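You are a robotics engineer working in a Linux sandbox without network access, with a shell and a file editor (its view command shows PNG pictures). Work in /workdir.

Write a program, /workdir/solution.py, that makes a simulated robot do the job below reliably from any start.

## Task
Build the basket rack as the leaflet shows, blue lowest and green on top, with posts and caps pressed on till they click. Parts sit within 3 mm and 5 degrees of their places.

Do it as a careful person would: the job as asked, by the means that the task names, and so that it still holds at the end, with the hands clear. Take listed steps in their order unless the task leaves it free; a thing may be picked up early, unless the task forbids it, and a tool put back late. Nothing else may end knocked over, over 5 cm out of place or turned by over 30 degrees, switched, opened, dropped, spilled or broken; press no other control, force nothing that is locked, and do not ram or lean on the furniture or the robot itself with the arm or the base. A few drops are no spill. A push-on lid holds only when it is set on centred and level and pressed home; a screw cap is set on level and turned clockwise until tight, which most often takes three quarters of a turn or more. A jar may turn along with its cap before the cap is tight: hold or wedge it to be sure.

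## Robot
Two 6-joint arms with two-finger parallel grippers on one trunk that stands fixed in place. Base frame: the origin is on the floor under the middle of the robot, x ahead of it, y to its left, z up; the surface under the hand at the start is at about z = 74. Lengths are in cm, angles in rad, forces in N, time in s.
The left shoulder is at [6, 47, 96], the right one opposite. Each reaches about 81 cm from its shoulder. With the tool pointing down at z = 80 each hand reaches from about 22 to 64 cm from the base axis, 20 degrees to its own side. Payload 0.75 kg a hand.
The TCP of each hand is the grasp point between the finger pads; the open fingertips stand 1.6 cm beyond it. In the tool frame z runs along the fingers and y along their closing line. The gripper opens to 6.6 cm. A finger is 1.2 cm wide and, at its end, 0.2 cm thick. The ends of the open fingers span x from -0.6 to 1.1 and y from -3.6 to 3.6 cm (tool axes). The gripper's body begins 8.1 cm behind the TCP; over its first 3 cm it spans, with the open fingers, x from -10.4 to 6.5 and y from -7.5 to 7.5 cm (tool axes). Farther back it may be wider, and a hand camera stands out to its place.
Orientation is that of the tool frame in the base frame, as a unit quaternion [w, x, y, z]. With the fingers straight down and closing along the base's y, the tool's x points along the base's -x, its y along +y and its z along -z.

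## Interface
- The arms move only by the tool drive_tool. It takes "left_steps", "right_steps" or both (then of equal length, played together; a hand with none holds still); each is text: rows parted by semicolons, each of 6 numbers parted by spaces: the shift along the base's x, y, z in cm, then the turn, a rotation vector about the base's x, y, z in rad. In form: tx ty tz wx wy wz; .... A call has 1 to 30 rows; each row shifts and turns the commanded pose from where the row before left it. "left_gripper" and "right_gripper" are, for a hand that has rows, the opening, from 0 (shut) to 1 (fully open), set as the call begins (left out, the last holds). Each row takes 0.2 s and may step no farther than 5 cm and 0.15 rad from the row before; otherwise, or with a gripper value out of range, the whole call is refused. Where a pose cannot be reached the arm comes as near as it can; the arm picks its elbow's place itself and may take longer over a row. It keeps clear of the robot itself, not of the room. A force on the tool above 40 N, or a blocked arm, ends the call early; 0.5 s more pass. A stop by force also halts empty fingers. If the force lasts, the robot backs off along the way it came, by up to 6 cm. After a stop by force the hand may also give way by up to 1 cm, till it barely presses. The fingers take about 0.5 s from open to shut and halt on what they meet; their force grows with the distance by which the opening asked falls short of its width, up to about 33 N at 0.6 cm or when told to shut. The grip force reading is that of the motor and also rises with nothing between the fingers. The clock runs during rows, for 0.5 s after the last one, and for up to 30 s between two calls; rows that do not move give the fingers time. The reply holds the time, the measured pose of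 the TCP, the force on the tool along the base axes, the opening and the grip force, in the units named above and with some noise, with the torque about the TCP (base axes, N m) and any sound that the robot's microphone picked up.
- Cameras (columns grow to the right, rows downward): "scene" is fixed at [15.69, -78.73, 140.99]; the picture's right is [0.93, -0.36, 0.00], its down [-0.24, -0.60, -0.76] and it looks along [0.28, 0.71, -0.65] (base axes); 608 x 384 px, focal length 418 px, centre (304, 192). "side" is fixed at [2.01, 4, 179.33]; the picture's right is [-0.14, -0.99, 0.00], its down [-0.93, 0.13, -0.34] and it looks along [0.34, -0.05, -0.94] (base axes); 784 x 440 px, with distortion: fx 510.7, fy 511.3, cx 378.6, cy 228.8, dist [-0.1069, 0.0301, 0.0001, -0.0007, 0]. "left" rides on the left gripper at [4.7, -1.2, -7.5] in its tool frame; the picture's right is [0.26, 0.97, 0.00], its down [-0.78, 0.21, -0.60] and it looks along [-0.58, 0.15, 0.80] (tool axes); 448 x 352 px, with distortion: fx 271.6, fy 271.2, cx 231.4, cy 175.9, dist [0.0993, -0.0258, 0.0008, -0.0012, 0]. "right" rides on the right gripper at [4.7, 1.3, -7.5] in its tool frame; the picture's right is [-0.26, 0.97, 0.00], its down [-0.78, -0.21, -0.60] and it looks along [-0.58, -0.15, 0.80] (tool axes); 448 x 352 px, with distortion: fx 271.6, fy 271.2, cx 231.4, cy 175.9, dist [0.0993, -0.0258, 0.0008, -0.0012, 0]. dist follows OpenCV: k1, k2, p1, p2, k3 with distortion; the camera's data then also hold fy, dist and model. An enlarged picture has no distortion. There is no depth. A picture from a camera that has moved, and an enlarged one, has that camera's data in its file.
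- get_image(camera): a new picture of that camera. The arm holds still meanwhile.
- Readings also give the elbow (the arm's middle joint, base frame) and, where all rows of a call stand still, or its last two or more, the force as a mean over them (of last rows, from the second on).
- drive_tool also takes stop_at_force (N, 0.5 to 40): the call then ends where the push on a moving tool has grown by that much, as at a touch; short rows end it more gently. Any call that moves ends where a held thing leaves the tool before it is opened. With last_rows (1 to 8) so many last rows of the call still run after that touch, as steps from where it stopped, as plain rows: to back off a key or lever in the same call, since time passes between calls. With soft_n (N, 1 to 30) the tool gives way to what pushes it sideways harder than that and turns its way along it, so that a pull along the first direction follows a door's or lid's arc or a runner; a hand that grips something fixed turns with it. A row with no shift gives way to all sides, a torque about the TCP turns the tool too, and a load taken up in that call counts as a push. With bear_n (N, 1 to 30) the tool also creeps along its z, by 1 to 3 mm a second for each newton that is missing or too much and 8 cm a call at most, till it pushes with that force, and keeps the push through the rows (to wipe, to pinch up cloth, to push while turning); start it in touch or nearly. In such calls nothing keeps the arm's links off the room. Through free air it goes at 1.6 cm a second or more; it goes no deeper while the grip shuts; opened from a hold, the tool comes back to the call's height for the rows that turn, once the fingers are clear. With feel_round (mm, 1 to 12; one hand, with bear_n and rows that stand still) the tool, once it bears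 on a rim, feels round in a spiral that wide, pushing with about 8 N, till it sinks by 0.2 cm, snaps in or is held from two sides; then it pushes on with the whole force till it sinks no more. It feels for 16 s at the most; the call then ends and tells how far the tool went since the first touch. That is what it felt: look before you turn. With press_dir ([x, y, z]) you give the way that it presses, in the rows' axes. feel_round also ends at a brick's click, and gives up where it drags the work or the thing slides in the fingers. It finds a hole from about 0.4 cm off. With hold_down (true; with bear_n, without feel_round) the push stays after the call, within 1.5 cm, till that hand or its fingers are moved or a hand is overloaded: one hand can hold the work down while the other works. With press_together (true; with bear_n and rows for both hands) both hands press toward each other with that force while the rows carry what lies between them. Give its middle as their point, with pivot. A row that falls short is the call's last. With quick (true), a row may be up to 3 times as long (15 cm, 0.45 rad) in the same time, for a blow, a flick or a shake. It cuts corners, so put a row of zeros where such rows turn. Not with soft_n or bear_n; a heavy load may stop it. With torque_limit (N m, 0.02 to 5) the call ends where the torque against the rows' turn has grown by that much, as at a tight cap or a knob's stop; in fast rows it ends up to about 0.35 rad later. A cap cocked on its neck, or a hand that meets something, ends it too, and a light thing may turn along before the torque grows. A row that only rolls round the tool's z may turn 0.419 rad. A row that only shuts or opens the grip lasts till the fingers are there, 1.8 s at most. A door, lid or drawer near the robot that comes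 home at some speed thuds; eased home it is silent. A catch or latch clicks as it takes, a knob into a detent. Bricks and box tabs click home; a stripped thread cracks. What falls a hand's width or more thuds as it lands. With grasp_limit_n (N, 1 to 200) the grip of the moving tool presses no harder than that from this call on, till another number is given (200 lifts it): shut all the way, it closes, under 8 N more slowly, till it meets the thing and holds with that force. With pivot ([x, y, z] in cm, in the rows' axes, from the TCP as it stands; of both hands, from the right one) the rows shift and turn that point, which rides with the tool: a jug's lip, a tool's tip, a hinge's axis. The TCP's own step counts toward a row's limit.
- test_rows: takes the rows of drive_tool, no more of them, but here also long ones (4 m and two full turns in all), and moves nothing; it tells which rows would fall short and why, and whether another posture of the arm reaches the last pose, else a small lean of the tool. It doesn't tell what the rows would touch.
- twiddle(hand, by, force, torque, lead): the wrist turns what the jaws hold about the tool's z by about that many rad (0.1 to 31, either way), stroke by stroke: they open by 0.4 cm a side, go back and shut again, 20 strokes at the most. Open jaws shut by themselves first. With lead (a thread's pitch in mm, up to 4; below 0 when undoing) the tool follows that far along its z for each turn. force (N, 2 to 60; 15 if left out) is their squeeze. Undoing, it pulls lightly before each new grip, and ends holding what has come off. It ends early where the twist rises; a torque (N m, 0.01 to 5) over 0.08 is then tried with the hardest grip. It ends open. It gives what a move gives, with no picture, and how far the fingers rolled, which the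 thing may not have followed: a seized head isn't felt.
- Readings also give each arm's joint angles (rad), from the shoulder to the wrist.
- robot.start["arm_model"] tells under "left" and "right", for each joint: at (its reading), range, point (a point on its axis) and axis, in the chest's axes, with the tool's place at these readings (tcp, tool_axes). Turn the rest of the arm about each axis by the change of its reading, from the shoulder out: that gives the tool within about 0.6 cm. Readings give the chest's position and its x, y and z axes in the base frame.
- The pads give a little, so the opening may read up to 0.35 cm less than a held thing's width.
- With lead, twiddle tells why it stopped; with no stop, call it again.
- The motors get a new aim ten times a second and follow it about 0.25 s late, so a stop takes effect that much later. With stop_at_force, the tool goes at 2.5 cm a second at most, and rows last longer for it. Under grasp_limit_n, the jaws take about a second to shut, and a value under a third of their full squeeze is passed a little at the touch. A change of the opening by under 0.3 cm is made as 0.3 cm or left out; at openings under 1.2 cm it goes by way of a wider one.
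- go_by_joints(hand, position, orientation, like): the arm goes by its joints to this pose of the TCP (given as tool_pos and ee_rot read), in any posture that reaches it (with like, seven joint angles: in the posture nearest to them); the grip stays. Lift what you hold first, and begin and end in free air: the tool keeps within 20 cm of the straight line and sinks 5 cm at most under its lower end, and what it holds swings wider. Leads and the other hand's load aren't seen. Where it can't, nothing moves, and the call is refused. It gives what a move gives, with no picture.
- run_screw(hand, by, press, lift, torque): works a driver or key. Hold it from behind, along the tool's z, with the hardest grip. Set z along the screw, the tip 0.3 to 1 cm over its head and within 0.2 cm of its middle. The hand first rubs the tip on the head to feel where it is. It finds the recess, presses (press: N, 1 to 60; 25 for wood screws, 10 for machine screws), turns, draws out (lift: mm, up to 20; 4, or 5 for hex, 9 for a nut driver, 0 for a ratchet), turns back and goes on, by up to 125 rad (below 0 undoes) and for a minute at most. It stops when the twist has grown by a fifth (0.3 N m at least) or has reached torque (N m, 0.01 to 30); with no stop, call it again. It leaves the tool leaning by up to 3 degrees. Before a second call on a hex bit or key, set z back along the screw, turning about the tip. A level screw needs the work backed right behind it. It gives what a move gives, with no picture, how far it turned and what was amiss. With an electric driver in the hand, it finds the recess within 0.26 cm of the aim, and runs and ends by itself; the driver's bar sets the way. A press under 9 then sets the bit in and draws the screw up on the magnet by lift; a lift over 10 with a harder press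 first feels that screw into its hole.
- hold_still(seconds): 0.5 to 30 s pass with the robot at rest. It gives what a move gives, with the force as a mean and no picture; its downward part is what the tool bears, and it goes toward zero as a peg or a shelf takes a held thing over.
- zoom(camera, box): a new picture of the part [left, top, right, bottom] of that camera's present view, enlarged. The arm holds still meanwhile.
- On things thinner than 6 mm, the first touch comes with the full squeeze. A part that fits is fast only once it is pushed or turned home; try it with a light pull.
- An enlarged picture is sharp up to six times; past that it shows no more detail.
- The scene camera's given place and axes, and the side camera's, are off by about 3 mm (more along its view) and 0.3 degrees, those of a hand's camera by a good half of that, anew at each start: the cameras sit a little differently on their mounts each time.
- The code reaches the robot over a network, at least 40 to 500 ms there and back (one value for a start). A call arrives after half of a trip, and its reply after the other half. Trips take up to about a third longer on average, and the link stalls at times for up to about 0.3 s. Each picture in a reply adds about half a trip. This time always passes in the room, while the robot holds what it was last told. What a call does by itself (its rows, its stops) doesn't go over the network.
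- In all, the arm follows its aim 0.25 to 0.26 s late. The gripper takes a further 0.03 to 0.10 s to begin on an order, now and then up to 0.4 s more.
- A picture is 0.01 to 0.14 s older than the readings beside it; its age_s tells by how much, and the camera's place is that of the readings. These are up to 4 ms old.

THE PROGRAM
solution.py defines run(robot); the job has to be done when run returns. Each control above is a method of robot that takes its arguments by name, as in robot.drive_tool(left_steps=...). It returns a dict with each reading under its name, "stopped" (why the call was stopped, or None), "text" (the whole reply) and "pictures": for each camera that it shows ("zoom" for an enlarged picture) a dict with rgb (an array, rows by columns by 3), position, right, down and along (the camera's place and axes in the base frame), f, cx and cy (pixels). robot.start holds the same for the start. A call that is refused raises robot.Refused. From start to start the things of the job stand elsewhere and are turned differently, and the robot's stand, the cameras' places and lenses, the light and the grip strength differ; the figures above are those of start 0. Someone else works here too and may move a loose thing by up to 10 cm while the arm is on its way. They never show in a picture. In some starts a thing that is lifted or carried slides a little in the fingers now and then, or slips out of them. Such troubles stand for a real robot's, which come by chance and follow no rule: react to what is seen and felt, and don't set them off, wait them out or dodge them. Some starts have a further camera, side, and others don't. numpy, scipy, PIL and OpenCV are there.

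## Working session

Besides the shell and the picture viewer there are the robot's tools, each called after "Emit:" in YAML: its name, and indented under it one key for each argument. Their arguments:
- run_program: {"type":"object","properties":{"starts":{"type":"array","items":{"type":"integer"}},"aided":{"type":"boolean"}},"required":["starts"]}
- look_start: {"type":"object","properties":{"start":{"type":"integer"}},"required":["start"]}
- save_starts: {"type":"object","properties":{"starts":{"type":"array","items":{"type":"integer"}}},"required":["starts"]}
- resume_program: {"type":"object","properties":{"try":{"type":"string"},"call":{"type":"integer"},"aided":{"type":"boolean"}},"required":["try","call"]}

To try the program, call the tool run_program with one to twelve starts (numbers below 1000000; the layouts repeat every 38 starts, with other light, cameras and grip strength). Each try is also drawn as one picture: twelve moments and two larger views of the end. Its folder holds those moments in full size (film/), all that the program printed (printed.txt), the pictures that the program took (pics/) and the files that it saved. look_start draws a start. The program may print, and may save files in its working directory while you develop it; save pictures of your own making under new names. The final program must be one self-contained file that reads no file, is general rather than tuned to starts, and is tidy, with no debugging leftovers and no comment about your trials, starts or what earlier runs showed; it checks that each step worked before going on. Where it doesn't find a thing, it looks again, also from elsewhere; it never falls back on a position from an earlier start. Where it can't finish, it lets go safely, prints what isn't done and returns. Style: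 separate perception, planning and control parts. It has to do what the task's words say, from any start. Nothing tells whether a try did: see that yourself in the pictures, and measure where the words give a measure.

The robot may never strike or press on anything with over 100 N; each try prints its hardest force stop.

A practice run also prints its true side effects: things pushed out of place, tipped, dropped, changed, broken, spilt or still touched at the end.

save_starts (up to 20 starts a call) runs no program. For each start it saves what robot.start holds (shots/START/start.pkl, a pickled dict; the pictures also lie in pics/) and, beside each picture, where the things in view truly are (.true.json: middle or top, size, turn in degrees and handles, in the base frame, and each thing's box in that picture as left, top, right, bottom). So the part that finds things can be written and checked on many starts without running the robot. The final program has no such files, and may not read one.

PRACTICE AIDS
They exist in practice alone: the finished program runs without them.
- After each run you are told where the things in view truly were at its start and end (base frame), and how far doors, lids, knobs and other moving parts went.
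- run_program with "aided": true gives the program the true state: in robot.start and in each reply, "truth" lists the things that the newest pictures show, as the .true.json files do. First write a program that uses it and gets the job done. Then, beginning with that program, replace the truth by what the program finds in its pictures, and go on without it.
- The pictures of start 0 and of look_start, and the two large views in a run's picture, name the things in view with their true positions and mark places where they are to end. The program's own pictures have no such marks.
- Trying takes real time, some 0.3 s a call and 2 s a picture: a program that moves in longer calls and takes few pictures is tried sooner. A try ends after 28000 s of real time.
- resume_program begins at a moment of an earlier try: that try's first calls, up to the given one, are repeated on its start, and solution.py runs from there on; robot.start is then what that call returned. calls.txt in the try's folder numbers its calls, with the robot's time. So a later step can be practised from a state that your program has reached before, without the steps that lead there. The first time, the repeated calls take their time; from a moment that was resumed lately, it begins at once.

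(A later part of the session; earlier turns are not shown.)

```bash
cd /workdir && cat src/d2_survey.py src/d3_eyes.py src/d4_track.py src/e0_room.py
```

```text
class Survey:
    """Fits the parts on the table and the errors of arms and cameras to a growing set of views."""

    def __init__(self):
        self.views, self.postponed, self.sightings = [], [], []
        self.placements = {}

    @property
    def bodies(self):
        return list(self.placements)

    def register(self, view):
        """The edges of the known bodies in a view whose pose is still rough, or None."""
        placement, pose = view.placement, view.placement.pose()
        shift, turn = placement.uncertainty()
        view.pose = pose
        if turn > 0.012:
            pose = nudged(pose, np.r_[0, 0, 0, best_aim(view, self.bodies, min(0.15, 3 * turn))])
        view.placement = Placement.near(pose, [shift + 0.1] * 3 + [turn + 0.003] * 3)
        for body in self.bodies:
            body.set_pose(body.pose)
        if turn > 0.004:
            adjust([view], self.bodies, reaches=(16, 9))
        for body in self.bodies:
            body.placement = lying_freely(body, 0.3)
        sightings = adjust([view], self.bodies, reaches=(7, 3))
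        view.placement = placement
        good = [s for s in sightings if support([s], s.body)[0] > 0.5]
        return good if sum(s.outline.sum() for s in good) > 80 and len(good) > 1 or turn < 0.004 else None

    def add(self, view, trusted=False):
        sightings = self.register(view) if self.bodies else None
        if sightings is None and not trusted:
            self.postponed.append(view)
            self.fit((2,))
            return
        self.views.append(view)
        self.sightings += sightings or []
        self.fit((100, 10, 2))
        self.search(view, KIT)

    def search(self, view, wanted):
        """Takes in the wanted parts that a view shows; what seemed a cap may be the end of a post."""
        doubt_caps = ("post", "white") in wanted
        known = [body for body in self.bodies if not (doubt_caps and body.kind == "cap")]
        found = [body for body in Finder(view, known).find(KIT if doubt_caps else wanted)
                 if body.kind != "cap" or not any(overlap(body, other) for other in self.bodies)]
        self.placements.update({body: lying_freely(body) for body in found})
        self.sightings += observe([view], found, known, 2)

    def fit(self, tolerances):
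        for body, placement in self.placements.items():
            body.placement, body.pose = placement, placement.pose()
        solve(self.sightings, tolerances)
        for view in self.views:
            view.pose = view.placement.pose()

    def review(self):
        """Goes over all views again, now that their places are known."""
        postponed, self.postponed = self.postponed, []
        for view in postponed:
            self.add(view)
        self.weed()
        for view in self.views[::-1]:
            count = len(self.bodies)
            self.search(view, missing_from(self.bodies))
            if len(self.bodies) > count:
                self.weed(self.bodies[count:])

    def weed(self, doubtful=None):
        """Settles which way round the doubtful parts lie, and drops what the views don't agree on."""
        views, ranking = [view.frozen() for view in self.views], {}
        for body in self.bodies:
            scene = [other for other in self.bodies if other is not body and not overlap(body, other)]
            if doubtful is None or body in doubtful:
                seen = sorted(observe(views, [body], scene, 6), key=lambda s: -s.found[s.outline].sum())
                body, _ = best_fitting(look_alikes(body), [s.view for s in seen[:4]], scene)
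            shares = [support([s], body)[0] for s in observe(views, [body], scene, 2) if s.outline.sum() >= 8]
            if len(shares) > 1 and np.mean(shares) > 0.5:
                ranking[body] = np.mean(shares) - 0.2 * (body.kind == "cap")
        self.placements = {}
        for body in sorted(ranking, key=ranking.get, reverse=True):
            if ((body.kind, body.colour) in missing_from(self.bodies)
                    and not any(overlap(body, other) for other in self.bodies)):
                self.placements[body] = lying_freely(body)
        for reach in (4, 2):
            self.sightings = observe(self.views, self.bodies, (), reach)
            self.fit((reach, 0.5 * reach))


def missing_from(bodies):
    """The kinds and colours of which the kit has more than are among the bodies."""
    return [key for key, count in KIT.items()
            if sum((body.kind, body.colour) == key for body in bodies) < count]


class Eyes:
    """Takes views with the robot's cameras."""

    def __init__(self, robot, arms):
        self.robot, self.arms = robot, arms
        self.lenses = {name: dict(picture, rgb=np.zeros_like(picture["rgb"]))
                       for name, picture in robot.start["pictures"].items()}
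        self.fixed = {name: Placement.near(camera_pose(lens), (0.3, 0.3, 1.2, 0.005, 0.005, 0.005),
                                           camera_pose(lens))
                      for name, lens in self.lenses.items() if name not in arms}
        self.casts = {name: [] for name in self.lenses}

    def blank(self, name):
        """What a camera's view would be like now, without a picture."""
        arm = self.arms.get(name)
        pose = arm.tool @ arm.model.true_mount() if arm else self.fixed[name].pose()
        view = View(self.lenses[name], Placement.fixed(pose), (0, 0))
        view.screens = self.screens(name, pose)
        return view

    def screens(self, name, camera):
        solids = []
        for side, arm in self.arms.items():
            solids.append((finger_shape(arm.opening, 0.12), arm.tool))
            if side != name:
                solids += arm_solids(arm.model, arm.q)
        return [(shape, inverse(camera) @ pose) for shape, pose in solids]

    def look(self, name, points=None):
        """A new view, enlarged about the points if any are given."""
        blank = self.blank(name)
        low, high = np.zeros(2), blank.size
        if points is not None:
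            pixels = np.clip(blank.project(points)[0], 0, blank.size)
            half = blank.size / 2 * np.clip(((np.ptp(pixels, axis=0) + 16) / blank.size).max(), 1 / 5, 1)
            middle = np.clip((pixels.min(0) + pixels.max(0)) / 2, half, blank.size - half)
            low, high = middle - half, middle + half
        picture = self.robot.zoom(camera=name, box=[round(v) for v in (*low, *high)])["pictures"]["zoom"]
        arm, placement = self.arms.get(name), self.fixed.get(name)
        if arm:
            arm.read_q = arm.model.joints(camera_pose(picture) @ inverse(arm.model.mount), arm.read_q)
            placement = arm.model.camera_placement(arm.read_q).then(
                Placement.near(np.eye(4), [0.04] * 3 + [0.0013] * 3))
        view = View(picture, placement)
        view.name = name
        if points is None and len(self.casts[name]) < 7:
            self.casts[name].append(view.cast)
        view.cast = np.median(self.casts[name] or [view.cast], axis=0)
        view.screens = self.screens(name, self.blank(name).pose)
        return view

    def look_at(self, bodies, scene, names, focus=None):
        """Views of the bodies by those of the named cameras that can see them."""
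        views = []
        for name in names:
            points = [apply(s.body.pose, s.points[s.outline])
                      for s in expected_edges(self.blank(name), bodies, scene)]
            points = np.vstack([np.zeros((0, 3)), *points])
            if focus is not None:
                points = points[norm(points - focus, axis=1) < 15]
            if len(points) >= 5:
                views.append(self.look(name, np.vstack([points + step for step in (1.5, -1.5)])).frozen())
        return views


# =============================================================================
# Perception: keeping track of the parts
# =============================================================================

BORNE_OUT = 0.55        # share of an outline that has to show for a body to be there


class Rack:
    """The parts built so far, each with its seat in the blue basket's frame."""

    def __init__(self, pose):
        self.pose, self.seats = pose, {}

    def add(self, body, seat):
        self.seats[body] = seat
        self.move(self.pose)

    def move(self, pose):
        self.pose = pose
        for body, seat in self.seats.items():
            body.set_pose(pose @ seat)

    def vacant(self, seats):
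        return [seat for seat in seats if not any(np.allclose(seat, taken) for taken in self.seats.values())]

    def stage(self):
        """The number of the first of the leaflet's steps that isn't done."""
        return next((k for k, step in enumerate(STEPS) if self.vacant(step[2])), len(STEPS))

    def top_tier(self):
        """The highest basket and what stands or hangs on it."""
        bodies = list(self.seats)
        return bodies[max((k for k, body in enumerate(bodies) if body.kind == "basket"), default=0):]

    def loosen(self):
        """Lets the whole rack be fitted anew; gives its placement."""
        level = frame((*self.pose[:2, 3], TABLE)) @ turn_z(heading(self.pose[:3, 0]))
        placement = Placement.near(level, (0.5, 0.5, 0.08, 0, 0, 0.05))
        for body, seat in self.seats.items():
            body.placement = placement.then(Placement.fixed(seat))
        return placement


def slackened(views, firm=None):
    """The views, each but that of the firm camera free to be off by a little."""
    views = [view.frozen() for view in views]
    for view in views:
        if view.name != firm:
            view.placement = Placement.near(view.pose, [0.1] * 3 + [0.001] * 3)
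    return views


def fit_held(views, arm, body, rack, scene):
    """Fits a held part and the top of the rack together; gives the support for each."""
    pads = arm.tool @ frame(FINGER_END - 0.8 * UP)
    expected, rack_pose, tier = inverse(pads) @ body.pose, rack.pose, rack.top_tier()
    slides = [(0, 0, 0), (0, 0.7, 0), (0, 0, 0.2), (0, 0, -0.2), (0.7, 0, 0), (-0.7, 0, 0), (0, -0.7, 0),
              (0, 0, 0.45), (0, 0, -0.45)]
    fits = []
    for across, along, swivel in slides:
        start = pads @ frame((across, 0, along)) @ turn_y(swivel) @ expected
        body.placement = Placement.near(start, (0.25, 0.1, 0.25, 0.012, 0.06, 0.012), pads)
        rack.move(rack_pose)
        placement = rack.loosen()
        sightings = adjust(slackened(views, arm.side), [body, *tier], scene, (12, 6, 3, 2))
        fits.append((agreement([s for s in sightings if s.body is body]) - 0.01 * len(fits), body.pose,
                     placement.pose(), support(sightings, body)[0],
                     support(sightings, tier[0])[0] if tier else 1.0))
        if fits[-1][3] > 0.8:
            break
    _, pose, rack_pose, *shares = max(fits, key=lambda fit: fit[0])
    body.set_pose(pose)
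    rack.move(rack_pose)
    return shares


def refit_resting(views, body, scene, firm=None):
    """Fits a resting body anew if the views bear it out; gives its support."""
    before = body.pose
    body.placement = lying_freely(body, 0.5)
    share, count = support(adjust(slackened(views, firm), [body], scene, (12, 6, 3, 2)), body)
    body.set_pose(body.pose if share > BORNE_OUT else before)
    return share, count


def find_rack(views, rack, loose):
    """Fits the rack anew, also where it has been moved some way; tells whether it shows."""
    tier, before = rack.top_tier(), rack.pose
    basket = tier[0]

    def guesses():
        yield before
        for view in views:
            level = TABLE + rack.seats[basket][2, 3]
            for body in Finder(view, loose).find([(basket.kind, basket.colour)], level):
                yield body.pose @ turn_z(math.pi * (body.pose[:3, 0] @ before[:3, 0] < 0))

    for guess in guesses():
        rack.move(guess)
        placement = rack.loosen()
        if support(adjust(slackened(views), tier, [*loose, *rack.seats], (14, 7, 3, 2)), basket)[0] > BORNE_OUT:
            rack.move(placement.pose())
            return True
    rack.move(before)
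    return False


def find_strays(views, scene):
    """Parts that the scene lacks, found in the views in any rest, on the table or in a basket."""
    found = []
    floors = {round(body.pose[2, 3] + 0.3, 1) for body in scene if body.kind == "basket"} - {TABLE + 0.3}
    for view, level in itertools.product(views, (TABLE, *floors)):
        for body in Finder(view, scene + found).find(missing_from(scene + found), level, any_rest=True):
            known = scene + found
            rise = floor_under(body, known) - level
            if abs(rise) < 1 and (body.kind, body.colour) in missing_from(known):
                body.set_pose(shifted(body.pose, rise * UP))
                body, _ = best_fitting(look_alikes(body), views, known, (10, 5, 2))
                if refit_resting(views, body, known)[0] > BORNE_OUT:
                    found.append(body)
    return found


def floor_under(body, scene):
    """The height of the table, or of the floor of the basket that a body is in."""
    return max([TABLE] + [other.pose[2, 3] + 0.3 for other in scene if other.kind == "basket" and (
        np.abs(apply(inverse(other.pose), body.middle) - 4 * UP) < (9.4, 6.4, 4)).all()])


# =============================================================================
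# Planning: free space and paths
# =============================================================================

PLATFORM = Shape([block((-30.0, 17.8), (-61.0, 61.0), (60.0, 83.5))])
FOREARM_BODY = Shape(cones=[(0, 0, 0.0, 25.0, 3.0, 3.0)])
PARKED = np.array([0.0, -0.6, 1.6, 0.0, 1.8, 0.0])
LEAST_WRIST_BEND = 0.22


def probes_of(shape, spacing, pad):
    """Points on a shape's edges and round sides, each with the room it needs."""
    points = [shape.creases(spacing)[0], shape.blocks.reshape(-1, 3)]
    for x, y, z0, z1, r0, _ in shape.cones:
        points += [(x, y, z) + r0 * np.array([turn_z(a)[:3, 0] for a in np.arange(8) * math.pi / 4])
                   for z in np.arange(z0 + spacing, z1, spacing)]
    points = np.vstack(points)
    return np.column_stack([points, np.full(len(points), pad)])


def moved_probes(pose, probes):
    return np.column_stack([apply(pose, probes[:, :3]), probes[:, 3]])


@functools.lru_cache(None)
def hand_probes(opening):
    fingers = probes_of(finger_shape(opening), 0.7, 0.0)
    fingers[:, 3] = np.interp(fingers[:, 2], (-5, 1.6), (0.4, 0.1))
    return np.vstack([fingers, probes_of(HAND, 2.0, 0.5)])


@functools.lru_cache(None)
def part_probes(kind):
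    return probes_of(SHAPES[kind], 2.0 if kind == "basket" else 1.0, 0.0)


class Region:
    """The convex stretch of table that the parts were found on; other things may stand beyond it."""

    def __init__(self, bodies):
        points = np.vstack([apply(body.pose, body.shape.vertices)[:, :2] for body in bodies])
        self.corners = cv2.convexHull(points.astype(np.float32))[:, 0].astype(float)
        self.normals = unit(np.roll(self.corners, -1, axis=0) - self.corners)[:, ::-1] * (1, -1)
        self.offsets = (self.normals * self.corners).sum(1)

    def depth(self, points):
        """How far inside the region the points lie."""
        return (self.offsets - points[..., :2] @ self.normals.T).min(-1)

    def room_ahead(self, points):
        """How far points are from where the leaflet or the carton may stand."""
        far = self.normals[:, 0] > 0.3
        room = (self.offsets[far] + 2.5 - points[:, :2] @ self.normals[far].T).min(1)
        return np.maximum(room, 57 - points[:, 0]) + 0.25 * (points[:, 2] - TABLE)


class Room:
    """The space in which one arm can move among solids, given as shapes with poses."""

    def __init__(self, model, solids, region=None):
        self.model, self.region = model, region
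        self.solids = [(shape, inverse(pose)) for shape, pose in solids]
        self.centres = np.array([apply(pose, shape.middle) for shape, pose in solids])
        self.radii = np.array([shape.radius for shape, _ in solids])
        self.base = model.base()
        self.to_chain = inverse(self.base)

    def posture(self, pose):
        """True joint angles that put the tool at a pose, or None."""
        q = self.model.joints(self.to_chain @ pose)
        if (q is None or (q < JOINT_LOW + 0.1).any() or (q > JOINT_HIGH - 0.06).any()
                or q[4] < LEAST_WRIST_BEND or q[2] < 0.45):
            return None
        return q

    def straight(self, start, end, step=2.5):
        """Postures along the straight way between two tool poses, or None."""
        way = difference(end, start)
        count = math.ceil(max(norm(way[:3]) / step, norm(way[3:]) / 0.2, 1))
        path = [self.posture(nudged(start, way * k / count)) for k in range(count + 1)]
        if any(q is None for q in path) or np.abs(np.diff(path, axis=0)).max() > 0.5:
            return None
        return path

    def gap(self, probes, enough=2.0):
        """The least room that placed probes have, as far as it is less than enough."""
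        points, pads = probes[:, :3], probes[:, 3]
        gaps = [enough]
        reach = np.sqrt(((points[:, None] - self.centres) ** 2).sum(-1)) - self.radii - pads[:, None]
        for k in np.flatnonzero(reach.min(0) < enough):
            (shape, to_local), close = self.solids[k], reach[:, k] < enough
            gaps.append((shape.distance(apply(to_local, points[close])) - pads[close]).min())
        return min(gaps)

    def clearance(self, q, opening, load=None, enough=2.0, floor=TABLE):
        """The least room round the arm in a posture; a load is given as probes in the tool frame."""
        links = [self.base @ link for link in self.model.links(q)]
        hand = hand_probes(round(opening, 1))
        hand = hand if load is None else np.vstack([hand, load])
        ahead = hand[:, 2] > -14.5
        hand = moved_probes(links[6], hand)
        spine = np.linspace(links[2][:3, 3], links[3][:3, 3], 9)
        probes = np.vstack([hand, np.column_stack([spine, np.full(9, 4.8)])])
        points, pads = probes[:, :3], probes[:, 3]
        room = np.minimum(np.minimum(points[:, 2] - floor, 68 - np.abs(points[:, 1])),
                          PLATFORM.distance(points))
        if self.region:
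            room = np.minimum(room, self.region.room_ahead(points))
        own = [(shape.distance(apply(inverse(pose), hand[ahead, :3])) - hand[ahead, 3]).min() + spare
               for shape, pose, spare in ((FOREARM_BODY, links[2], 0), (PEDESTAL, links[0], 0))]
        if min(own) < 0:
            return min(own)
        return min((room - pads).min(), self.gap(probes, enough))

    def passable(self, start, end, opening, load, wanted, margins):
        """Whether the joints can run straight between two postures that have the given room."""
        sweep = np.abs(end - start) @ (65, 65, 50, 22, 28, 13 if load is None else 16)
        done = 0.0
        while done < sweep:
            need = min(wanted, margins[0] + wanted * done / 15, margins[1] + wanted * (sweep - done) / 15)
            room = self.clearance(start + (end - start) * done / sweep, opening, load, 7.0)
            if room < need:
                return False
            done += max(1.5, 1.5 * room)
        return True

    def stopovers(self, q):
        """Postures higher up and farther back than one."""
        tool = self.base @ self.model.tool(q)
        back = unit((self.model.shoulder - tool[:3, 3]) * (1, 1, 0))
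        postures = [self.posture(shifted(tool, rise * UP + retreat * back))
                    for rise, retreat in ((7, 0), (15, 3), (8, 12), (26, 8), (32, 20))]
        postures += [self.posture(shifted(tool, -9 * tool[:3, 2])), q - (0, 0.3, 0, 0, 0, 0),
                     q - (0, 0.65, 0, 0, 0, 0), np.r_[q[0], PARKED[1:3], q[3:]],
                     np.r_[q[0], PARKED[1:5], q[5]]]
        return [posture for posture in postures if posture is not None]

    def route(self, start, end, opening, load=None, thorough=True):
        """A way between two postures, or None; if need be a narrower one through scattered stopovers."""
        nodes = [start, end, *self.stopovers(start), *self.stopovers(end), PARKED]
        way = self.quickest(nodes, opening, load, 1.2)
        if way or not thorough:
            return way
        scatter = np.random.default_rng(0).normal(size=(30, 6)) * (4, 4, 5, 0.25, 0.25, 0.5) + np.r_[12 * UP, 0, 0, 0]
        more = [self.posture(nudged(self.model.true_tool(q), step)) for q in (start, end) for step in scatter]
        return self.quickest(nodes + [q for q in more if q is not None], opening, load, 0.6)

    def quickest(self, nodes, opening, load, wanted):
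        """The quickest way from the first posture to the second by way of the others, or None."""
        spans = np.abs(np.array(nodes)[:, None] - nodes) * (1.6, 1.6, 1.3, 1, 1, 1)
        costs = norm(spans, axis=-1) + 0.15

        @functools.lru_cache(None)
        def margin(k):
            room = self.clearance(nodes[k], opening, load)
            return room - 0.15 if k < 2 else wanted if room > wanted else None

        queue, reached = [(costs[0, 1], 0.0, (0,))], set()
        while queue:
            _, cost, way = heapq.heappop(queue)
            here = way[-1]
            if here in reached or margin(here) is None or len(way) > 1 and not self.passable(
                    nodes[way[-2]], nodes[here], opening, load, wanted, (margin(way[-2]), margin(here))):
                continue
            if here == 1:
                return [nodes[k] for k in way[1:]]
            reached.add(here)
            for k in set(range(len(nodes))) - reached:
                heapq.heappush(queue, (cost + costs[here, k] + (k != 1) * costs[k, 1],
                                       cost + costs[here, k], (*way, k)))
        return None


def parking_posture(model, eyes):
    """A raised posture in which an arm hides little of the work from cameras at the given places."""
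    spots = np.array([*itertools.product((28, 42, 56), np.arange(-45, 46, 15), [TABLE]),
                      *itertools.product((28, 36, 44), (-12, 0, 12), (80, 92, 104))], float)

    def cost(q):
        solids = [*arm_solids(model, q), (finger_shape(FULL_OPENING), model.tool(q))]
        hidden = [np.any([shape.cast(apply(inverse(pose), eye), (spots - eye) @ pose[:3, :3])[0] < 1
                          for shape, pose in solids], 0) for eye in eyes]
        return np.sum(hidden) + norm(q - PARKED)
    return min((np.array([waist, lean, elbow, 0, bend, 0]) * model.signs for waist in (0, -0.35, -0.7)
                for lean, elbow, bend in ((-0.6, 1.6, 1.8), (-0.6, 2.3, 1.2), (-0.9, 2.2, 1.5))), key=cost)
```

```bash
cd /workdir && cat src/e1_grasp.py src/f0_control.py exp/debug.py
```

```text
# =============================================================================
# Planning: grasps and places
# =============================================================================

# The pose is the tool's in the part's frame; with a skew, the shutting fingers turn the part by so much.
Grasp = collections.namedtuple("Grasp", "pose width cost skew", defaults=[0.0])
Transfer = collections.namedtuple("Transfer", "cost side grasp pick place")
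FINGER_END = np.array([0.25, 0.0, 1.6])
STANDOFF = 6.0
SITE_MARGIN = 1.5


def grasp_pose(end, closing, along):
    """The tool pose with the middle of the fingers' ends at a point."""
    return frame(end, np.column_stack([np.cross(closing, along), closing, along])) @ frame(-FINGER_END)


def round_grasps(height, slant, beyond, cost):
    """Across a post or cap, slanted from its axis, the fingers ending so far beyond that axis.

    The grasp with the camera underneath costs more, since it shows less of the seat.
    """
    along = np.array([math.sin(slant), 0, -math.cos(slant)])
    return [Grasp(grasp_pose(height * UP + beyond * along, sign * Y_AXIS, along), 2.1, cost + extra)
            for sign, extra in ((-1, 0), (1, 0.6 + 1.2 * slant))]


def wall_grasps(rim, normal, inward, lean, depth, cost, width=0.3):
    """Across a wall, reaching over a point of its rim and leaning along it."""
    along = rotation(lean * normal) @ inward
    end = rim + depth * inward + 0.6 * depth * (along / math.cos(lean) - inward)
    return [Grasp(grasp_pose(end, sign * normal, along), width, cost + 0.8 * lean ** 2) for sign in (-1, 1)]


@functools.lru_cache(None)
def grasps_of(kind):
    grasps, leans = [], np.radians([0, -15, 15, -30, 30, -42, 42, -54, 54])
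    if kind == "post":
        for slant in np.radians([38, 50, 62, 76, 90, 110, 126, 140]):
            for (height, cost), (below, extra) in itertools.product(
                    ((4.6, 0), (5.6, 0.4), (3.4, 0.5), (1.8, 2.0)), ((0.78, 0), (0.42, 2.0))):
                beyond = (below - 0.5 * abs(math.cos(slant))) / math.sin(slant)
                grasps += round_grasps(height, slant, beyond, cost + extra + 1.2 * abs(slant - 0.87)
                                       + 3 * max(slant - QUARTER, 0))
        grasps += round_grasps(6.0, 0.0, 1.0, 0.8) + round_grasps(5.6, 0.35, 1.0, 0.5)
    elif kind == "cap":
        for slant in np.radians([0, 14, 28, 40, 52, 70, 90]):
            grasps += round_grasps(1.1, slant, 0.62, 0.5 * slant)
    elif kind == "basket":
        rims = [(np.array([s * 9.41, 0, 4.45]), X_AXIS, 0.2) for s in (-1, 1)]
        rims += [(np.array([x, s * 6.41, 4.45]), Y_AXIS, 0) for s in (-1, 1) for x in (-4.4, 4.4)]
        for (rim, normal, cost), lean in itertools.product(rims, leans):
            grasps += wall_grasps(rim, normal, -UP, lean, 3.0 * math.cos(lean), cost)
    elif kind == "divider":
        for (x, cost), lean in itertools.product(((0, 0), (-2.5, 0.8), (2.5, 0.8), (-4.8, 5), (4.8, 5)), leans):
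            grasps += wall_grasps(np.array([x, 0, 3.97]), Y_AXIS, -UP, lean, 2.6 * math.cos(lean), cost)
    else:
        rims = [(np.array([0, -2.4, 4.95]), Y_AXIS, 0)]
        rims += [(np.array([s * 2.66, -0.35, 4.95]), X_AXIS, 0.2) for s in (-1, 1)]
        for (rim, normal, cost), lean in itertools.product(rims, leans[:7]):
            grasps += wall_grasps(rim, normal, -UP, lean, 2.1 * math.cos(lean) ** 2, cost, 0.25)
        for lean in np.radians(np.arange(-60, 91, 15)):
            along = rotation(lean * X_AXIS) @ -UP
            grasps += [Grasp(grasp_pose((0, -0.35, 3.1) + 0.7 * along, sign * X_AXIS, along), 5.55,
                             0.3 + 0.2 * abs(lean)) for sign in (-1, 1)]
    return [grasp for grasp in grasps if fits_part(kind, grasp.pose, grasp.width + 0.7)]


@functools.lru_cache(None)
def far_grasps_of(kind):
    """Skewed grasps for a long part that lies across the arm's way at the end of its reach."""
    return [grasp._replace(skew=skew, cost=grasp.cost + 3 + 4 * abs(skew))
            for grasp in grasps_of(kind) if kind in ("post", "divider") and 0.4 < abs(grasp.pose[2, 2]) < 0.8
            for skew in (-0.3, 0.3, -0.55, 0.55, -0.8, 0.8)]


def fits_part(kind, tool, opening):
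    """Whether the open hand, placed in a part's frame, stays clear of that part."""
    probes = moved_probes(tool, hand_probes(round(opening, 1)))
    return (SHAPES[kind].distance(probes[:, :3]) - probes[:, 3]).min() > 0.05


def equivalents(kind, pose):
    """The poses in which a part looks the same as in this one."""
    if kind in ("post", "cap"):
        down = -pose[2, :3]
        if abs(down[2]) < 0.7:
            return [pose @ turn_z(heading(down) + spin) for spin in (0, -0.16, 0.16, -0.33, 0.33)]
        return [pose @ turn_z(spin) for spin in np.arange(24) * math.pi / 12]
    return [pose] if kind == "cup" else [pose, pose @ turn_z(math.pi)]


def discomfort(q):
    """How poorly a posture suits fine work: a straight wrist or elbow, or joints near their ends."""
    excess = np.array([0.6 - q[4], q[4] - 1.8, 1.2 - q[2], abs(q[3]) - 2.0, abs(q[5]) - 2.4])
    return np.maximum(excess, 0) @ (3, 2, 2, 2, 3) + 0.12 * abs(q[3]) + 0.08 * abs(q[5])


class Stance:
    """The hand at a part in one pose, with the opening and the way by which it comes and goes."""

    def __init__(self, room, subject, kind, part_pose, grasp):
        self.room, self.subject, self.kind, self.grasp = room, subject, kind, grasp
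        self.part_pose, self.tool = part_pose, part_pose @ grasp.pose
        if grasp.skew:
            pivot = frame(apply(self.tool, FINGER_END - UP))
            self.tool = pivot @ turn_z(grasp.skew) @ inverse(pivot) @ self.tool
        self.q = room.posture(self.tool) if self.tool[2, 2] < 0.1 else None
        self.cost = np.inf if self.q is None else discomfort(self.q)
        self.examined = False
        self.opening = self.way = self.lift = None

    def examine(self):
        """Adds what the surroundings cost."""
        if not self.examined:
            self.examined = True
            self.cost += self.choose_opening()
            if self.cost < np.inf:
                self.cost += self.choose_ways()

    def choose_opening(self):
        best = np.inf
        for spare, cost in ((0.7, 1.2), (1.2, 0.35), (1.8, 0)):
            opening = min(self.grasp.width + spare + 5 * abs(self.grasp.skew), FULL_OPENING)
            probes = moved_probes(self.tool, hand_probes(round(opening, 1)))
            if (probes[:, 2] - probes[:, 3]).min() < TABLE:
                break
            room = self.room.clearance(self.q, opening, enough=0.7, floor=0)
            if room < 0:
                break
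            cost += 2 * (0.7 - room)
            if cost < best and fits_part(self.kind, inverse(self.part_pose) @ self.tool, opening):
                best, self.opening = cost, opening
        return best

    def is_free(self, offset, opening, load=None):
        path = self.room.straight(self.tool, shifted(self.tool, offset), 2.0)
        return path is not None and all(
            self.room.clearance(q, opening, enough=0.7, floor=0) > min(0.2 * k, 0.5)
            and (load is None or self.room.gap(moved_probes(self.room.model.true_tool(q), load), 0) > -0.1)
            for k, q in enumerate(path[1:]))

    def choose_ways(self):
        closing, back = self.tool[:3, 1], -self.tool[:3, 2]
        up = unit(UP - closing * closing[2])
        inward = unit((self.room.model.shoulder - self.tool[:3, 3]) * (1, 1, 0))
        load = moved_probes(inverse(self.grasp.pose), part_probes(self.kind))
        ways = (STANDOFF * way for way in (unit(up + back), back, up))
        self.way = next((way for way in ways if self.is_free(way, self.opening)), None)
        if self.way is None:
            return np.inf
        lifts = (7 * UP, 6 * UP + 2 * inward)
        self.lift = next((lift for lift in lifts if self.is_free(lift, self.grasp.width, load)), None)
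        return np.inf if self.lift is None else float(self.lift is not lifts[0])


def cheapest(stances, limit):
    """The stance that costs least, if less than the limit; examines no more than needed."""
    while stances:
        stance = min(stances, key=lambda item: item.cost)
        if stance.cost >= limit:
            break
        if stance.examined:
            return stance
        stance.examine()
    return None


def plan_transfer(rooms, bodies, goals, limit, grasps=None):
    """The best way to take one of some like bodies to one of some poses, or None.

    rooms(side, body) gives an arm's room without that body.
    """
    kind, options, best = bodies[0].kind, [], None
    for side in SIDES:
        sources = [(room, body, pose) for body in bodies for room in [rooms(side, body)]
                   for pose in equivalents(kind, body.pose)]
        room = rooms(side, bodies[0] if len(bodies) == 1 else None)
        targets = [(room, k, pose) for k, goal in enumerate(goals) for pose in equivalents(kind, goal)]
        for grasp in grasps or grasps_of(kind):
            if grasp.cost >= limit:
                continue
            picks = [Stance(room, body, kind, pose, grasp) for room, body, pose in sources]
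            options.append((grasp.cost + min(pick.cost for pick in picks), side, grasp, picks, targets))
    for bound, side, grasp, picks, targets in sorted(options, key=lambda option: option[0]):
        if bound >= limit:
            break
        pick = cheapest(picks, limit - grasp.cost)
        place = pick and cheapest([Stance(room, k, kind, pose, grasp._replace(skew=0))
                                   for room, k, pose in targets], limit - grasp.cost - pick.cost)
        if place:
            limit = grasp.cost + pick.cost + place.cost
            best = Transfer(limit, side, grasp, pick, place)
    return best


def pick_cost(rooms, body, limit):
    """What it costs to pick up a body at best, up to a limit."""
    places = [(room, pose) for side in SIDES for room in [rooms(side, body)]
              for pose in equivalents(body.kind, body.pose)]
    for grasp in sorted(grasps_of(body.kind) + far_grasps_of(body.kind), key=lambda grasp: grasp.cost):
        if grasp.cost < limit:
            stances = [Stance(room, body, body.kind, pose, grasp) for room, pose in places]
            stance = cheapest(stances, limit - grasp.cost)
            limit = grasp.cost + stance.cost if stance else limit
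    return limit


def footprint_gaps(pose, points):
    """How far points are from the footprint of a basket at a pose, seen from above."""
    return norm(np.maximum(np.abs(apply(inverse(pose), points)[..., :2]) - (10.5, 7.5), 0), axis=-1)


def footprint_gap(pose, body):
    return footprint_gaps(pose, apply(body.pose, part_probes(body.kind)[:, :3])).min()


def choose_site(region, bodies):
    """A pose for the blue basket where both arms can build on it, with little to clear away."""
    def cost(site):
        x, y, turn = site
        pose = frame((x, y, TABLE)) @ turn_z(QUARTER + turn)
        gaps = np.array([footprint_gap(pose, body) for body in bodies])
        effort = np.array([12.0 if body.kind == "basket" else 1.0 for body in bodies])
        overhang = region.corners[:, 0].min() - apply(pose, SHAPES["basket"].corners)[:, 0].min()
        return (effort @ (gaps < SITE_MARGIN) + 0.25 * (gaps < 5).sum() + 3 * max(overhang, 0)
                + ((x - 36) / 4) ** 2 + (y / 3.5) ** 2 + (turn / 0.35) ** 2)
    x, y, turn = min(itertools.product(np.arange(30, 44, 1.5), np.arange(-6, 6.1, 1.5),
                                       np.linspace(-0.36, 0.36, 5)), key=cost)
    return frame((x, y, TABLE)) @ turn_z(QUARTER + turn)


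def free_spots(region, site, body, others, shoulders):
    """For the handiest places on the table, some way apart, the poses in which a body fits there."""
    cell = 0.5
    taken = np.ones((np.ptp(WORK_AREA, axis=0) / cell).astype(int), np.uint8)
    for other in others:
        corners = (apply(other.pose, other.shape.vertices)[:, :2] - WORK_AREA[0]) / cell
        cv2.fillConvexPoly(taken, cv2.convexHull(np.round(corners[:, ::-1]).astype(np.int32)), 0)
    distances = cell * cv2.distanceTransform(taken, cv2.DIST_L2, 5)
    spots = np.array(list(itertools.product(np.arange(24, 58, 1.5), np.arange(-58, 54, 1.5), [TABLE])))
    reach = np.min([norm(spots[:, :2] - shoulder[:2], axis=1) for shoulder in shoulders], 0)
    remote = (0.06 * np.abs(reach - 42) + 0.02 * norm(spots - body.middle, axis=1)
              + 0.15 * np.maximum(32 - spots[:, 0], 0))
    rest, period = RESTS[body.kind][0]
    turns = [turn_z(yaw) @ rest for yaw in np.linspace(0, period, max(1, round(period / 0.52)), False)]
    costs = []
    for turn in turns:
        outline = np.unique(np.round(apply(turn, part_probes(body.kind)[:, :3]) * (1, 1, 0)), axis=0)
        points = spots[:, None] + outline
        cells = np.clip(np.round((points[..., :2] - WORK_AREA[0]) / cell).astype(int),
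                        0, np.array(taken.shape) - 1)
        room = distances[cells[..., 0], cells[..., 1]].min(1)
        aloof = footprint_gaps(site, points).min(1)
        fits = (room > 1.4) & (aloof > 3) & (region.depth(points).min(1) > 0)
        costs.append(np.where(fits, remote + 0.5 * np.maximum(4 - room, 0) + 0.2 * np.maximum(11 - aloof, 0),
                              np.inf))
    costs = np.array(costs)
    while costs.min() < np.inf:
        k = costs.min(0).argmin()
        yield [frame(spots[k]) @ turn for turn, cost in zip(turns, costs[:, k]) if cost < costs.min() + 1]
        costs[:, norm(spots - spots[k], axis=1) < 7] = np.inf


def vantage(room, start, target, distance, steepness):
    """A route to a posture from which the hand's camera sees a point about so steeply, or None."""
    to_tool = frame(axes=rotation((-0.25, 0, 0))) @ inverse(room.model.mount)
    options = []
    for azimuth, elevation in itertools.product(np.arange(12) * math.pi / 6, (0.35, 0.7, 1.05, 1.35)):
        sight = frame(target) @ turn_z(azimuth) @ turn_y(QUARTER + elevation) @ frame((0, 0, -distance))
        postures = [room.posture(sight @ turn_z(roll) @ to_tool) for roll in np.arange(8) * math.pi / 4]
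        postures = [q for q in postures if q is not None]
        if postures:
            line = np.column_stack([np.linspace(sight[:3, 3], target, 12)[:8], np.zeros(8)])
            value = 0.5 * room.gap(line, 5.0) - 2 * abs(math.sin(elevation) - steepness)
            options += [(0.35 * norm(q - start) + 0.3 * discomfort(q) - value, q) for q in postures]
    free = (q for _, q in sorted(options, key=lambda option: option[0])
            if room.clearance(q, FULL_OPENING, enough=4.0) > 3.5)
    routes = (room.route(start, q, FULL_OPENING, thorough=False) for q in itertools.islice(free, 4))
    return next(filter(None, routes), None)


# =============================================================================
# Control
# =============================================================================

COMPLIANCE = np.array([4.0, 3.6, 3.2, 8.0, 5.5, 45.0]) * 1e-3      # rad per N m
LEAST_REVERSAL = np.array([0.8, 5.0, 1.5, 2.0, 2.0, 3.0]) * 1e-3   # not worth turning a joint back for
ERROR_WEIGHTS = np.array([1, 1, 0.5, 6, 6, 6])


class Setback(Exception):
    """A step didn't go as planned."""


class Arm:
    """Moves one arm along paths of true joint angles, allowing for its sag and friction."""

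    def __init__(self, robot, side):
        self.robot, self.side = robot, side
        self.model = ArmModel(side, robot.start)
        self.clicks = 0
        self.note(robot.start)
        self.guess_aim()

    def note(self, reply):
        def reading(name):
            return np.asarray(reply[f"{self.side}_{name}"], float)
        q = self.model.from_readings(reading("joint angles"))
        rest = reading("tool_pos") - self.model.tool(q)[:3, 3]
        self.read_q = q + np.clip(np.linalg.pinv(self.model.jacobian(q)[:3]) @ rest, -1e-3, 1e-3)
        self.opening = float(reading("opening"))
        self.force = reading("mean force" if f"{self.side}_mean force" in reply else "force")
        self.clicks += sum(line.count("snap") + line.count("click")
                           for line in reply["text"].splitlines() if line.startswith("heard"))
        self.reply = reply

    @property
    def q(self):
        return self.read_q + self.model.offsets(self.read_q)

    @property
    def tool(self):
        return self.model.true_tool(self.q)

    def sag(self, q):
        """How far the joints give under the arm's weight and the tool's downward push."""
        return COMPLIANCE * (self.model.gravity(q) + self.push / 100 * self.model.jacobian(q)[2])

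    def friction(self, q):
        """How far an aim has to be ahead of its joint to move it."""
        return 1e-3 * (np.array([2.0, 10.0, 3.0, 2.0, 4.5, 3.0])
                       + np.array([0, 1.3, 1.6, 0, 0, 0]) * np.abs(self.model.gravity(q)))

    def guess_aim(self):
        """Takes the commanded pose to be what holds the arm where it is, without friction."""
        self.push = 0.0
        self.lead = np.zeros(6)         # how far each motor's aim is ahead of its joint, sag apart
        self.aim = self.model.tool(self.read_q - self.sag(self.read_q))

    def call(self, control, **arguments):
        try:
            self.note(getattr(self.robot, control)(**arguments))
        except self.robot.Refused as refusal:
            self.guess_aim()
            raise Setback(f"the {self.side} arm refused: {refusal}") from None
        if self.reply["stopped"]:
            self.guess_aim()
            raise Setback(f"the {self.side} arm was stopped: {self.reply['stopped']}")
        aim = self.model.joints(self.aim, self.read_q)
        if aim is not None:
            self.lead = aim + self.sag(self.read_q) - self.read_q

    def reset_aim(self):
        """Learns the commanded pose anew by giving one outright; in free air only."""
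        self.guess_aim()
        turn = rotation_vector(self.aim[:3, :3])
        quaternion = np.r_[math.cos(norm(turn) / 2), math.sin(norm(turn) / 2) * unit(turn)]
        self.call("go_by_joints", hand=self.side, position=self.aim[:3, 3].tolist(),
                  orientation=quaternion.tolist())

    def send(self, aims, opening=None, **options):
        """Plays the tool poses as rows."""
        if opening is not None:
            options[f"{self.side}_gripper"] = opening / FULL_OPENING
        for first in range(0, len(aims), 30):
            rows = []
            for aim in aims[first:first + 30]:
                row = np.round(difference(aim, self.aim), 5)
                self.aim = nudged(self.aim, row)
                rows.append(" ".join(f"{value:.5f}" for value in row))
            self.call("drive_tool", **{f"{self.side}_steps": "; ".join(rows)}, **options)

    def follow(self, path, pace=1.0, rest=0, opening=None, **options):
        """Moves through the true joint angles of a path, at a share of the top speed."""
        q, lead, aims = self.read_q, self.lead, []
        start = q - self.sag(q) + lead
        for waypoint in path:
            goal = waypoint - self.model.offsets(waypoint)
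            travel = goal - q
            lead = np.where(np.abs(travel) > 1e-3, np.sign(travel) * self.friction(goal), lead)
            end = goal - self.sag(goal) + lead
            aims += self.rows_between(start, end, pace)
            q, start = goal, end
        self.send(aims + aims[-1:] * rest, opening, **options)

    def rows_between(self, start, end, pace):
        for count in itertools.count(1):
            poses = [self.model.tool(start + (end - start) * k / count) for k in range(count + 1)]
            steps = np.array([difference(b, a) for a, b in zip(poses, poses[1:])])
            if max(norm(steps[:, :3], axis=1).max() / 4.8, norm(steps[:, 3:], axis=1).max() / 0.145) <= pace:
                return poses[1:]

    def nudge(self, pose, push=0.0):
        """One correction toward a true pose close by, bearing down with so many newtons."""
        jacobian = self.model.jacobian(self.q) * ERROR_WEIGHTS[:, None]
        error = difference(pose, self.tool) * ERROR_WEIGHTS
        travel = np.linalg.solve(jacobian, error)
        friction = self.friction(self.read_q)
        moving = np.abs(travel) > np.where(travel * self.lead < 0, LEAST_REVERSAL, 7e-4)
        travel = np.linalg.lstsq(jacobian * moving, error, rcond=None)[0]
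        way = np.sign(travel) * moving
        lead = np.where(moving, way * np.maximum(way * self.lead, 0.95 * friction), self.lead)
        start = self.read_q - self.sag(self.read_q) + self.lead
        self.push = push
        end = (self.read_q - self.sag(self.read_q) + travel
               + np.clip(lead, -friction - 0.005, friction + 0.005))
        aims = self.rows_between(start, end, 0.25)
        self.send(aims + aims[-1:] * 2)

    def settle(self, pose, tolerance=0.1, rounds=4):
        """Corrects the aim until the readings put the tool at the true pose."""
        for _ in range(rounds):
            if norm(difference(pose, self.tool) * ERROR_WEIGHTS) > tolerance:
                self.nudge(pose)

    def lower(self, pose, step):
        """Comes down to a pose in steps, till it is there or meets something; gives the height left."""
        stalls = 0
        while True:
            height = self.tool[2, 3] - pose[2, 3]
            if height < 0.12 or stalls == 2:
                return height
            self.nudge(shifted(pose, max(height - step, 0) * UP))
            gained = height - self.tool[2, 3] + pose[2, 3]
            stalls = stalls + 1 if gained < 0.3 * min(step, height) else 0

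    def press(self, forces):
        """Bears down harder and harder till a click is heard, then eases off; tells if it was."""
        pose, clicks = self.tool, self.clicks
        for force in forces:
            pose[2, 3] = self.tool[2, 3] - 0.1
            self.nudge(pose, force)
            if self.clicks > clicks:
                break
        pose[2, 3] = self.tool[2, 3]
        self.nudge(pose)
        return self.clicks > clicks

    def grip(self, opening):
        self.send([self.aim], opening)


# ---- development instrumentation
import pickle, time, traceback, builtins
np.set_printoptions(precision=2, suppress=True, linewidth=200)
_D=dict(n=0,t=0,f=open('trace.txt','w'),b=None,k=0,truth=None)
def LOG(*a): builtins.print('[%d %.0fs c%.0f]'%(_D['n'],_D['t'],time.process_time()),*a,file=_D['f'],flush=True)
class _Robot:
    def __init__(s,r): s.r=r; s.start=r.start; s.Refused=r.Refused
    def __getattr__(s,name):
        def call(**kw):
            _D['n']+=1; r=getattr(s.r,name)(**kw); _D['t']=r.get('time',_D['t'])
            if r.get('truth'): _D['truth']=r['truth']
            if name!='zoom':
                ex=[l for l in r['text'].split('\n') if not l.startswith(('left_','right_','left joints','right joints','time','chest','head'))]
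                if ex or r['stopped']: LOG('  REPLY',r['stopped'],ex)
            return r
        return call
def _f(x):
    if isinstance(x,Body): return '%s(%.1f,%.1f,%.1f)'%(x.kind if x.kind!='basket' else x.colour,*x.middle)
    if isinstance(x,Arm): return x.side
    if isinstance(x,Transfer): return 'T[%.1f %s w%.1f sk%.1f %s -> %s]'%(x.cost,x.side,x.grasp.width,x.grasp.skew,_f(x.pick),_f(x.place))
    if isinstance(x,Stance): return '<%s %.1f p%s z%s q%s o%s>'%(_f(x.subject),x.cost,x.tool[:3,3].round(),x.tool[:3,2].round(1),x.q.round(1),x.opening)
    if isinstance(x,np.ndarray): return str(x[:3,3].round(1)) if x.shape==(4,4) else str(x)
    if isinstance(x,(list,tuple)): return '['+' '.join(_f(v) for v in x[:4])+']'
    if isinstance(x,float): return '%.2f'%x
    return 'fn' if callable(x) else str(x)
def _wrap(cls,name,before=True,after=None):
    f=getattr(cls,name,None)
    if f is None: return
    def g(s,*a,**k):
        if before: LOG(name,*map(_f,a))
        try: r=f(s,*a,**k)
        except Setback as e:
            if not hasattr(e,'seen'): e.seen=1; LOG('SETBACK in',name,e)
            raise
        if after: LOG('  ',name,after(s,r,*a))
        return r
    setattr(cls,name,g)
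for _n in ('pick','set_down','seat_held','set_aside','make_room','mount','free_hands','views_of','take_stock','press_corner'): _wrap(Builder,_n)
_wrap(Builder,'survey',False,lambda s,r:'%d %s site %s %.2f'%(len(s.loose),' '.join(map(_f,s.loose)),s.rack.pose[:2,3],heading(s.rack.pose[:3,0])))
_wrap(Builder,'watch',False,lambda s,r,a,*_:'%s %s %s'%(r,a.side,a.tool[:3,3]))
_wrap(Builder,'check_on',False,lambda s,r,a,b:_f(b))
_wrap(Builder,'seated_tool',False,lambda s,r,*_:'err mm/mrad %s'%(difference(s.holder.tool,r)*[10,10,10,1e3,1e3,1e3]).round(1))
_wrap(Arm,'nudge',False,lambda s,r,p,F=0:'%s F%d %s'%((difference(s.tool,p)*[10,10,10,1e3,1e3,1e3]).round(1),F,s.force.round()))
_wrap(Arm,'lower',False,lambda s,r,*_:_f(r)); _wrap(Arm,'press',False,lambda s,r,*_:_f(r)); _wrap(Arm,'grip',False,lambda s,r,*_:_f(s.opening))
def _draw(S,tag):
    ims=[]
    for v in dict.fromkeys(g.view for g in S):
        im=v.rgb[...,::-1].copy()
        for g in S:
            if g.view is v:
                px,_=v.project(apply(g.body.pose,g.points)); ok=g.found&(np.abs(g.errors())<1.5)
                for p,o,l in zip(px,ok,g.outline): cv2.circle(im,tuple(int(v) for v in np.clip(p*16,-1e6,1e6)),12,((0,255,0) if l else (255,0,0)) if o else ((0,0,255) if l else (255,0,255)),-1,cv2.LINE_AA,4)
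        ims.append(cv2.resize(im,(im.shape[1]*300//im.shape[0],300),interpolation=cv2.INTER_AREA))
    if ims: cv2.imwrite('fit%04d.jpg'%_D['n'],np.hstack(ims))
_adjust=adjust
def adjust(*a,**k):
    _D['S']=_adjust(*a,**k); return _D['S']
_fit_held=fit_held
def fit_held(views,arm,body,rack,scene):
    p,rp=body.pose,rack.pose; r=_fit_held(views,arm,body,rack,scene); P=arm.tool@frame(FINGER_END-.8*UP); K=[10,10,10,1e3,1e3,1e3]
    LOG('   fit_held',_f(r),' '.join('%s:%.2f/%d'%(s.view.name,*support([s],body)) for s in _D['S'] if s.body is body),'slid',(difference(inverse(P)@body.pose@inverse(p)@P,np.eye(4))*K).round(1),'rack',(difference(rack.pose,rp)*K).round(1)[[0,1,2,5]]); _draw(_D['S'],'held'); return r
_refit=refit_resting
def refit_resting(views,body,*a):
    r=_refit(views,body,*a)
    if r[0]<0.7: LOG('   refit',_f(body),_f(r)); _draw(_D['S'],'')
    return r
_strays=find_strays
def find_strays(*a):
    r=_strays(*a); LOG('   strays',_f(r)); return r
def _save(b,seats):
    st=dict(loose=[(x.kind,x.colour,x.pose) for x in b.loose],rack=b.rack.pose,seats=[(x.kind,x.colour,s) for x,s in b.rack.seats.items()],region=b.region.__dict__,
        arms={h:dict(e=a.model.errors.value,mount=a.model.mount,aim=a.aim,lead=a.lead,q=a.read_q,o=a.opening) for h,a in b.arms.items()},
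        fixed={k:p.unknowns[0].value for k,p in b.eyes.fixed.items()},casts=b.eyes.casts)
    _D.setdefault('states',{})[_D['n']]=st; pickle.dump(dict(start=_D['start'],states=_D['states']),open('state.pkl','wb'))
def _load(b,st):
    b.loose=[Body(*x) for x in st['loose']]; b.rack=Rack(st['rack']); b.region=Region(b.loose or [Body('basket','blue',st['rack'])]); b.region.__dict__=st['region']
    for k,c,s in st['seats']: b.rack.add(Body(k,c,s),s)
    for h,a in b.arms.items(): d=st['arms'][h]; a.model.errors.value,a.model.mount,a.aim,a.lead,a.read_q,a.opening=d['e'],d['mount'],d['aim'],d['lead'],d['q'],d['o']
    for k,p in b.eyes.fixed.items(): p.unknowns[0].value=st['fixed'][k]
    b.eyes.casts=st['casts']; b.focus=b.rack.pose[:3,3]
_mount=Builder.mount
def _m(s,*a): _save(s,a); return _mount(s,*a)
Builder.mount=_m
def run(robot):
    r=_Robot(robot); R=globals().get('RESUME')
    if R: d=pickle.load(open('/workdir/runs/%s/state.pkl'%R[0],'rb')); r.start=d['start']; _D['n']=R[1]
    _D['start']={k:v for k,v in dict(r.start).items()}
    b=_D['b']=Builder(r)
    if R: _load(b,d['states'][R[1]]); b.survey=b.set_base=lambda:None
    try: b.build(); LOG('DONE')
    except BaseException as e: LOG(traceback.format_exc()); LOG('FAILED',repr(e))
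    try: _D['truth'] and _judge(robot)
    except Exception: LOG(traceback.format_exc())
print=lambda *a: LOG('PRINT',*a)
def _judge(robot):
    T={}
    for c in robot.start['pictures'] if not globals().get('RESUME') else _D['start']['pictures']:
        for t in robot.get_image(camera=c).get('truth') or []: T[t['name'],tuple(t['centre'])]=t
    T=list(T.values()); B=sorted((t for t in T if 'rack basket' in t['name']),key=lambda t:t['centre'][2]); top=B[-1]
    P=frame(top['centre'])@turn_z(np.radians(top['yaw']))@frame((0,0,-25.85)); out=[]
    for t in T:
        k=t['name'].split()[-1]; S=[P@s for kk,_,ss in STEPS+[('basket',0,[np.eye(4)])] if kk==k for s in ss]
        e,s=min(((norm(apply(s,SHAPES[k].middle)-t['centre']),s) for s in S),key=lambda x:x[0])
        a=0 if k in('post','cap') else abs(np.degrees(wrap(heading(s[:3,0])-np.radians(t['yaw']),np.pi*(2 if k=='cup' else 1))))
        out.append((max(e/.3,a/5),'%s %.1fmm %.0fdeg tilt%s'%(k,e*10,a,t.get('tilt'))))
    LOG('JUDGE',len(T),'PASS' if max(out)[0]<1 else 'FAIL',[o[1] for o in sorted(out)[::-1][:3]])
```

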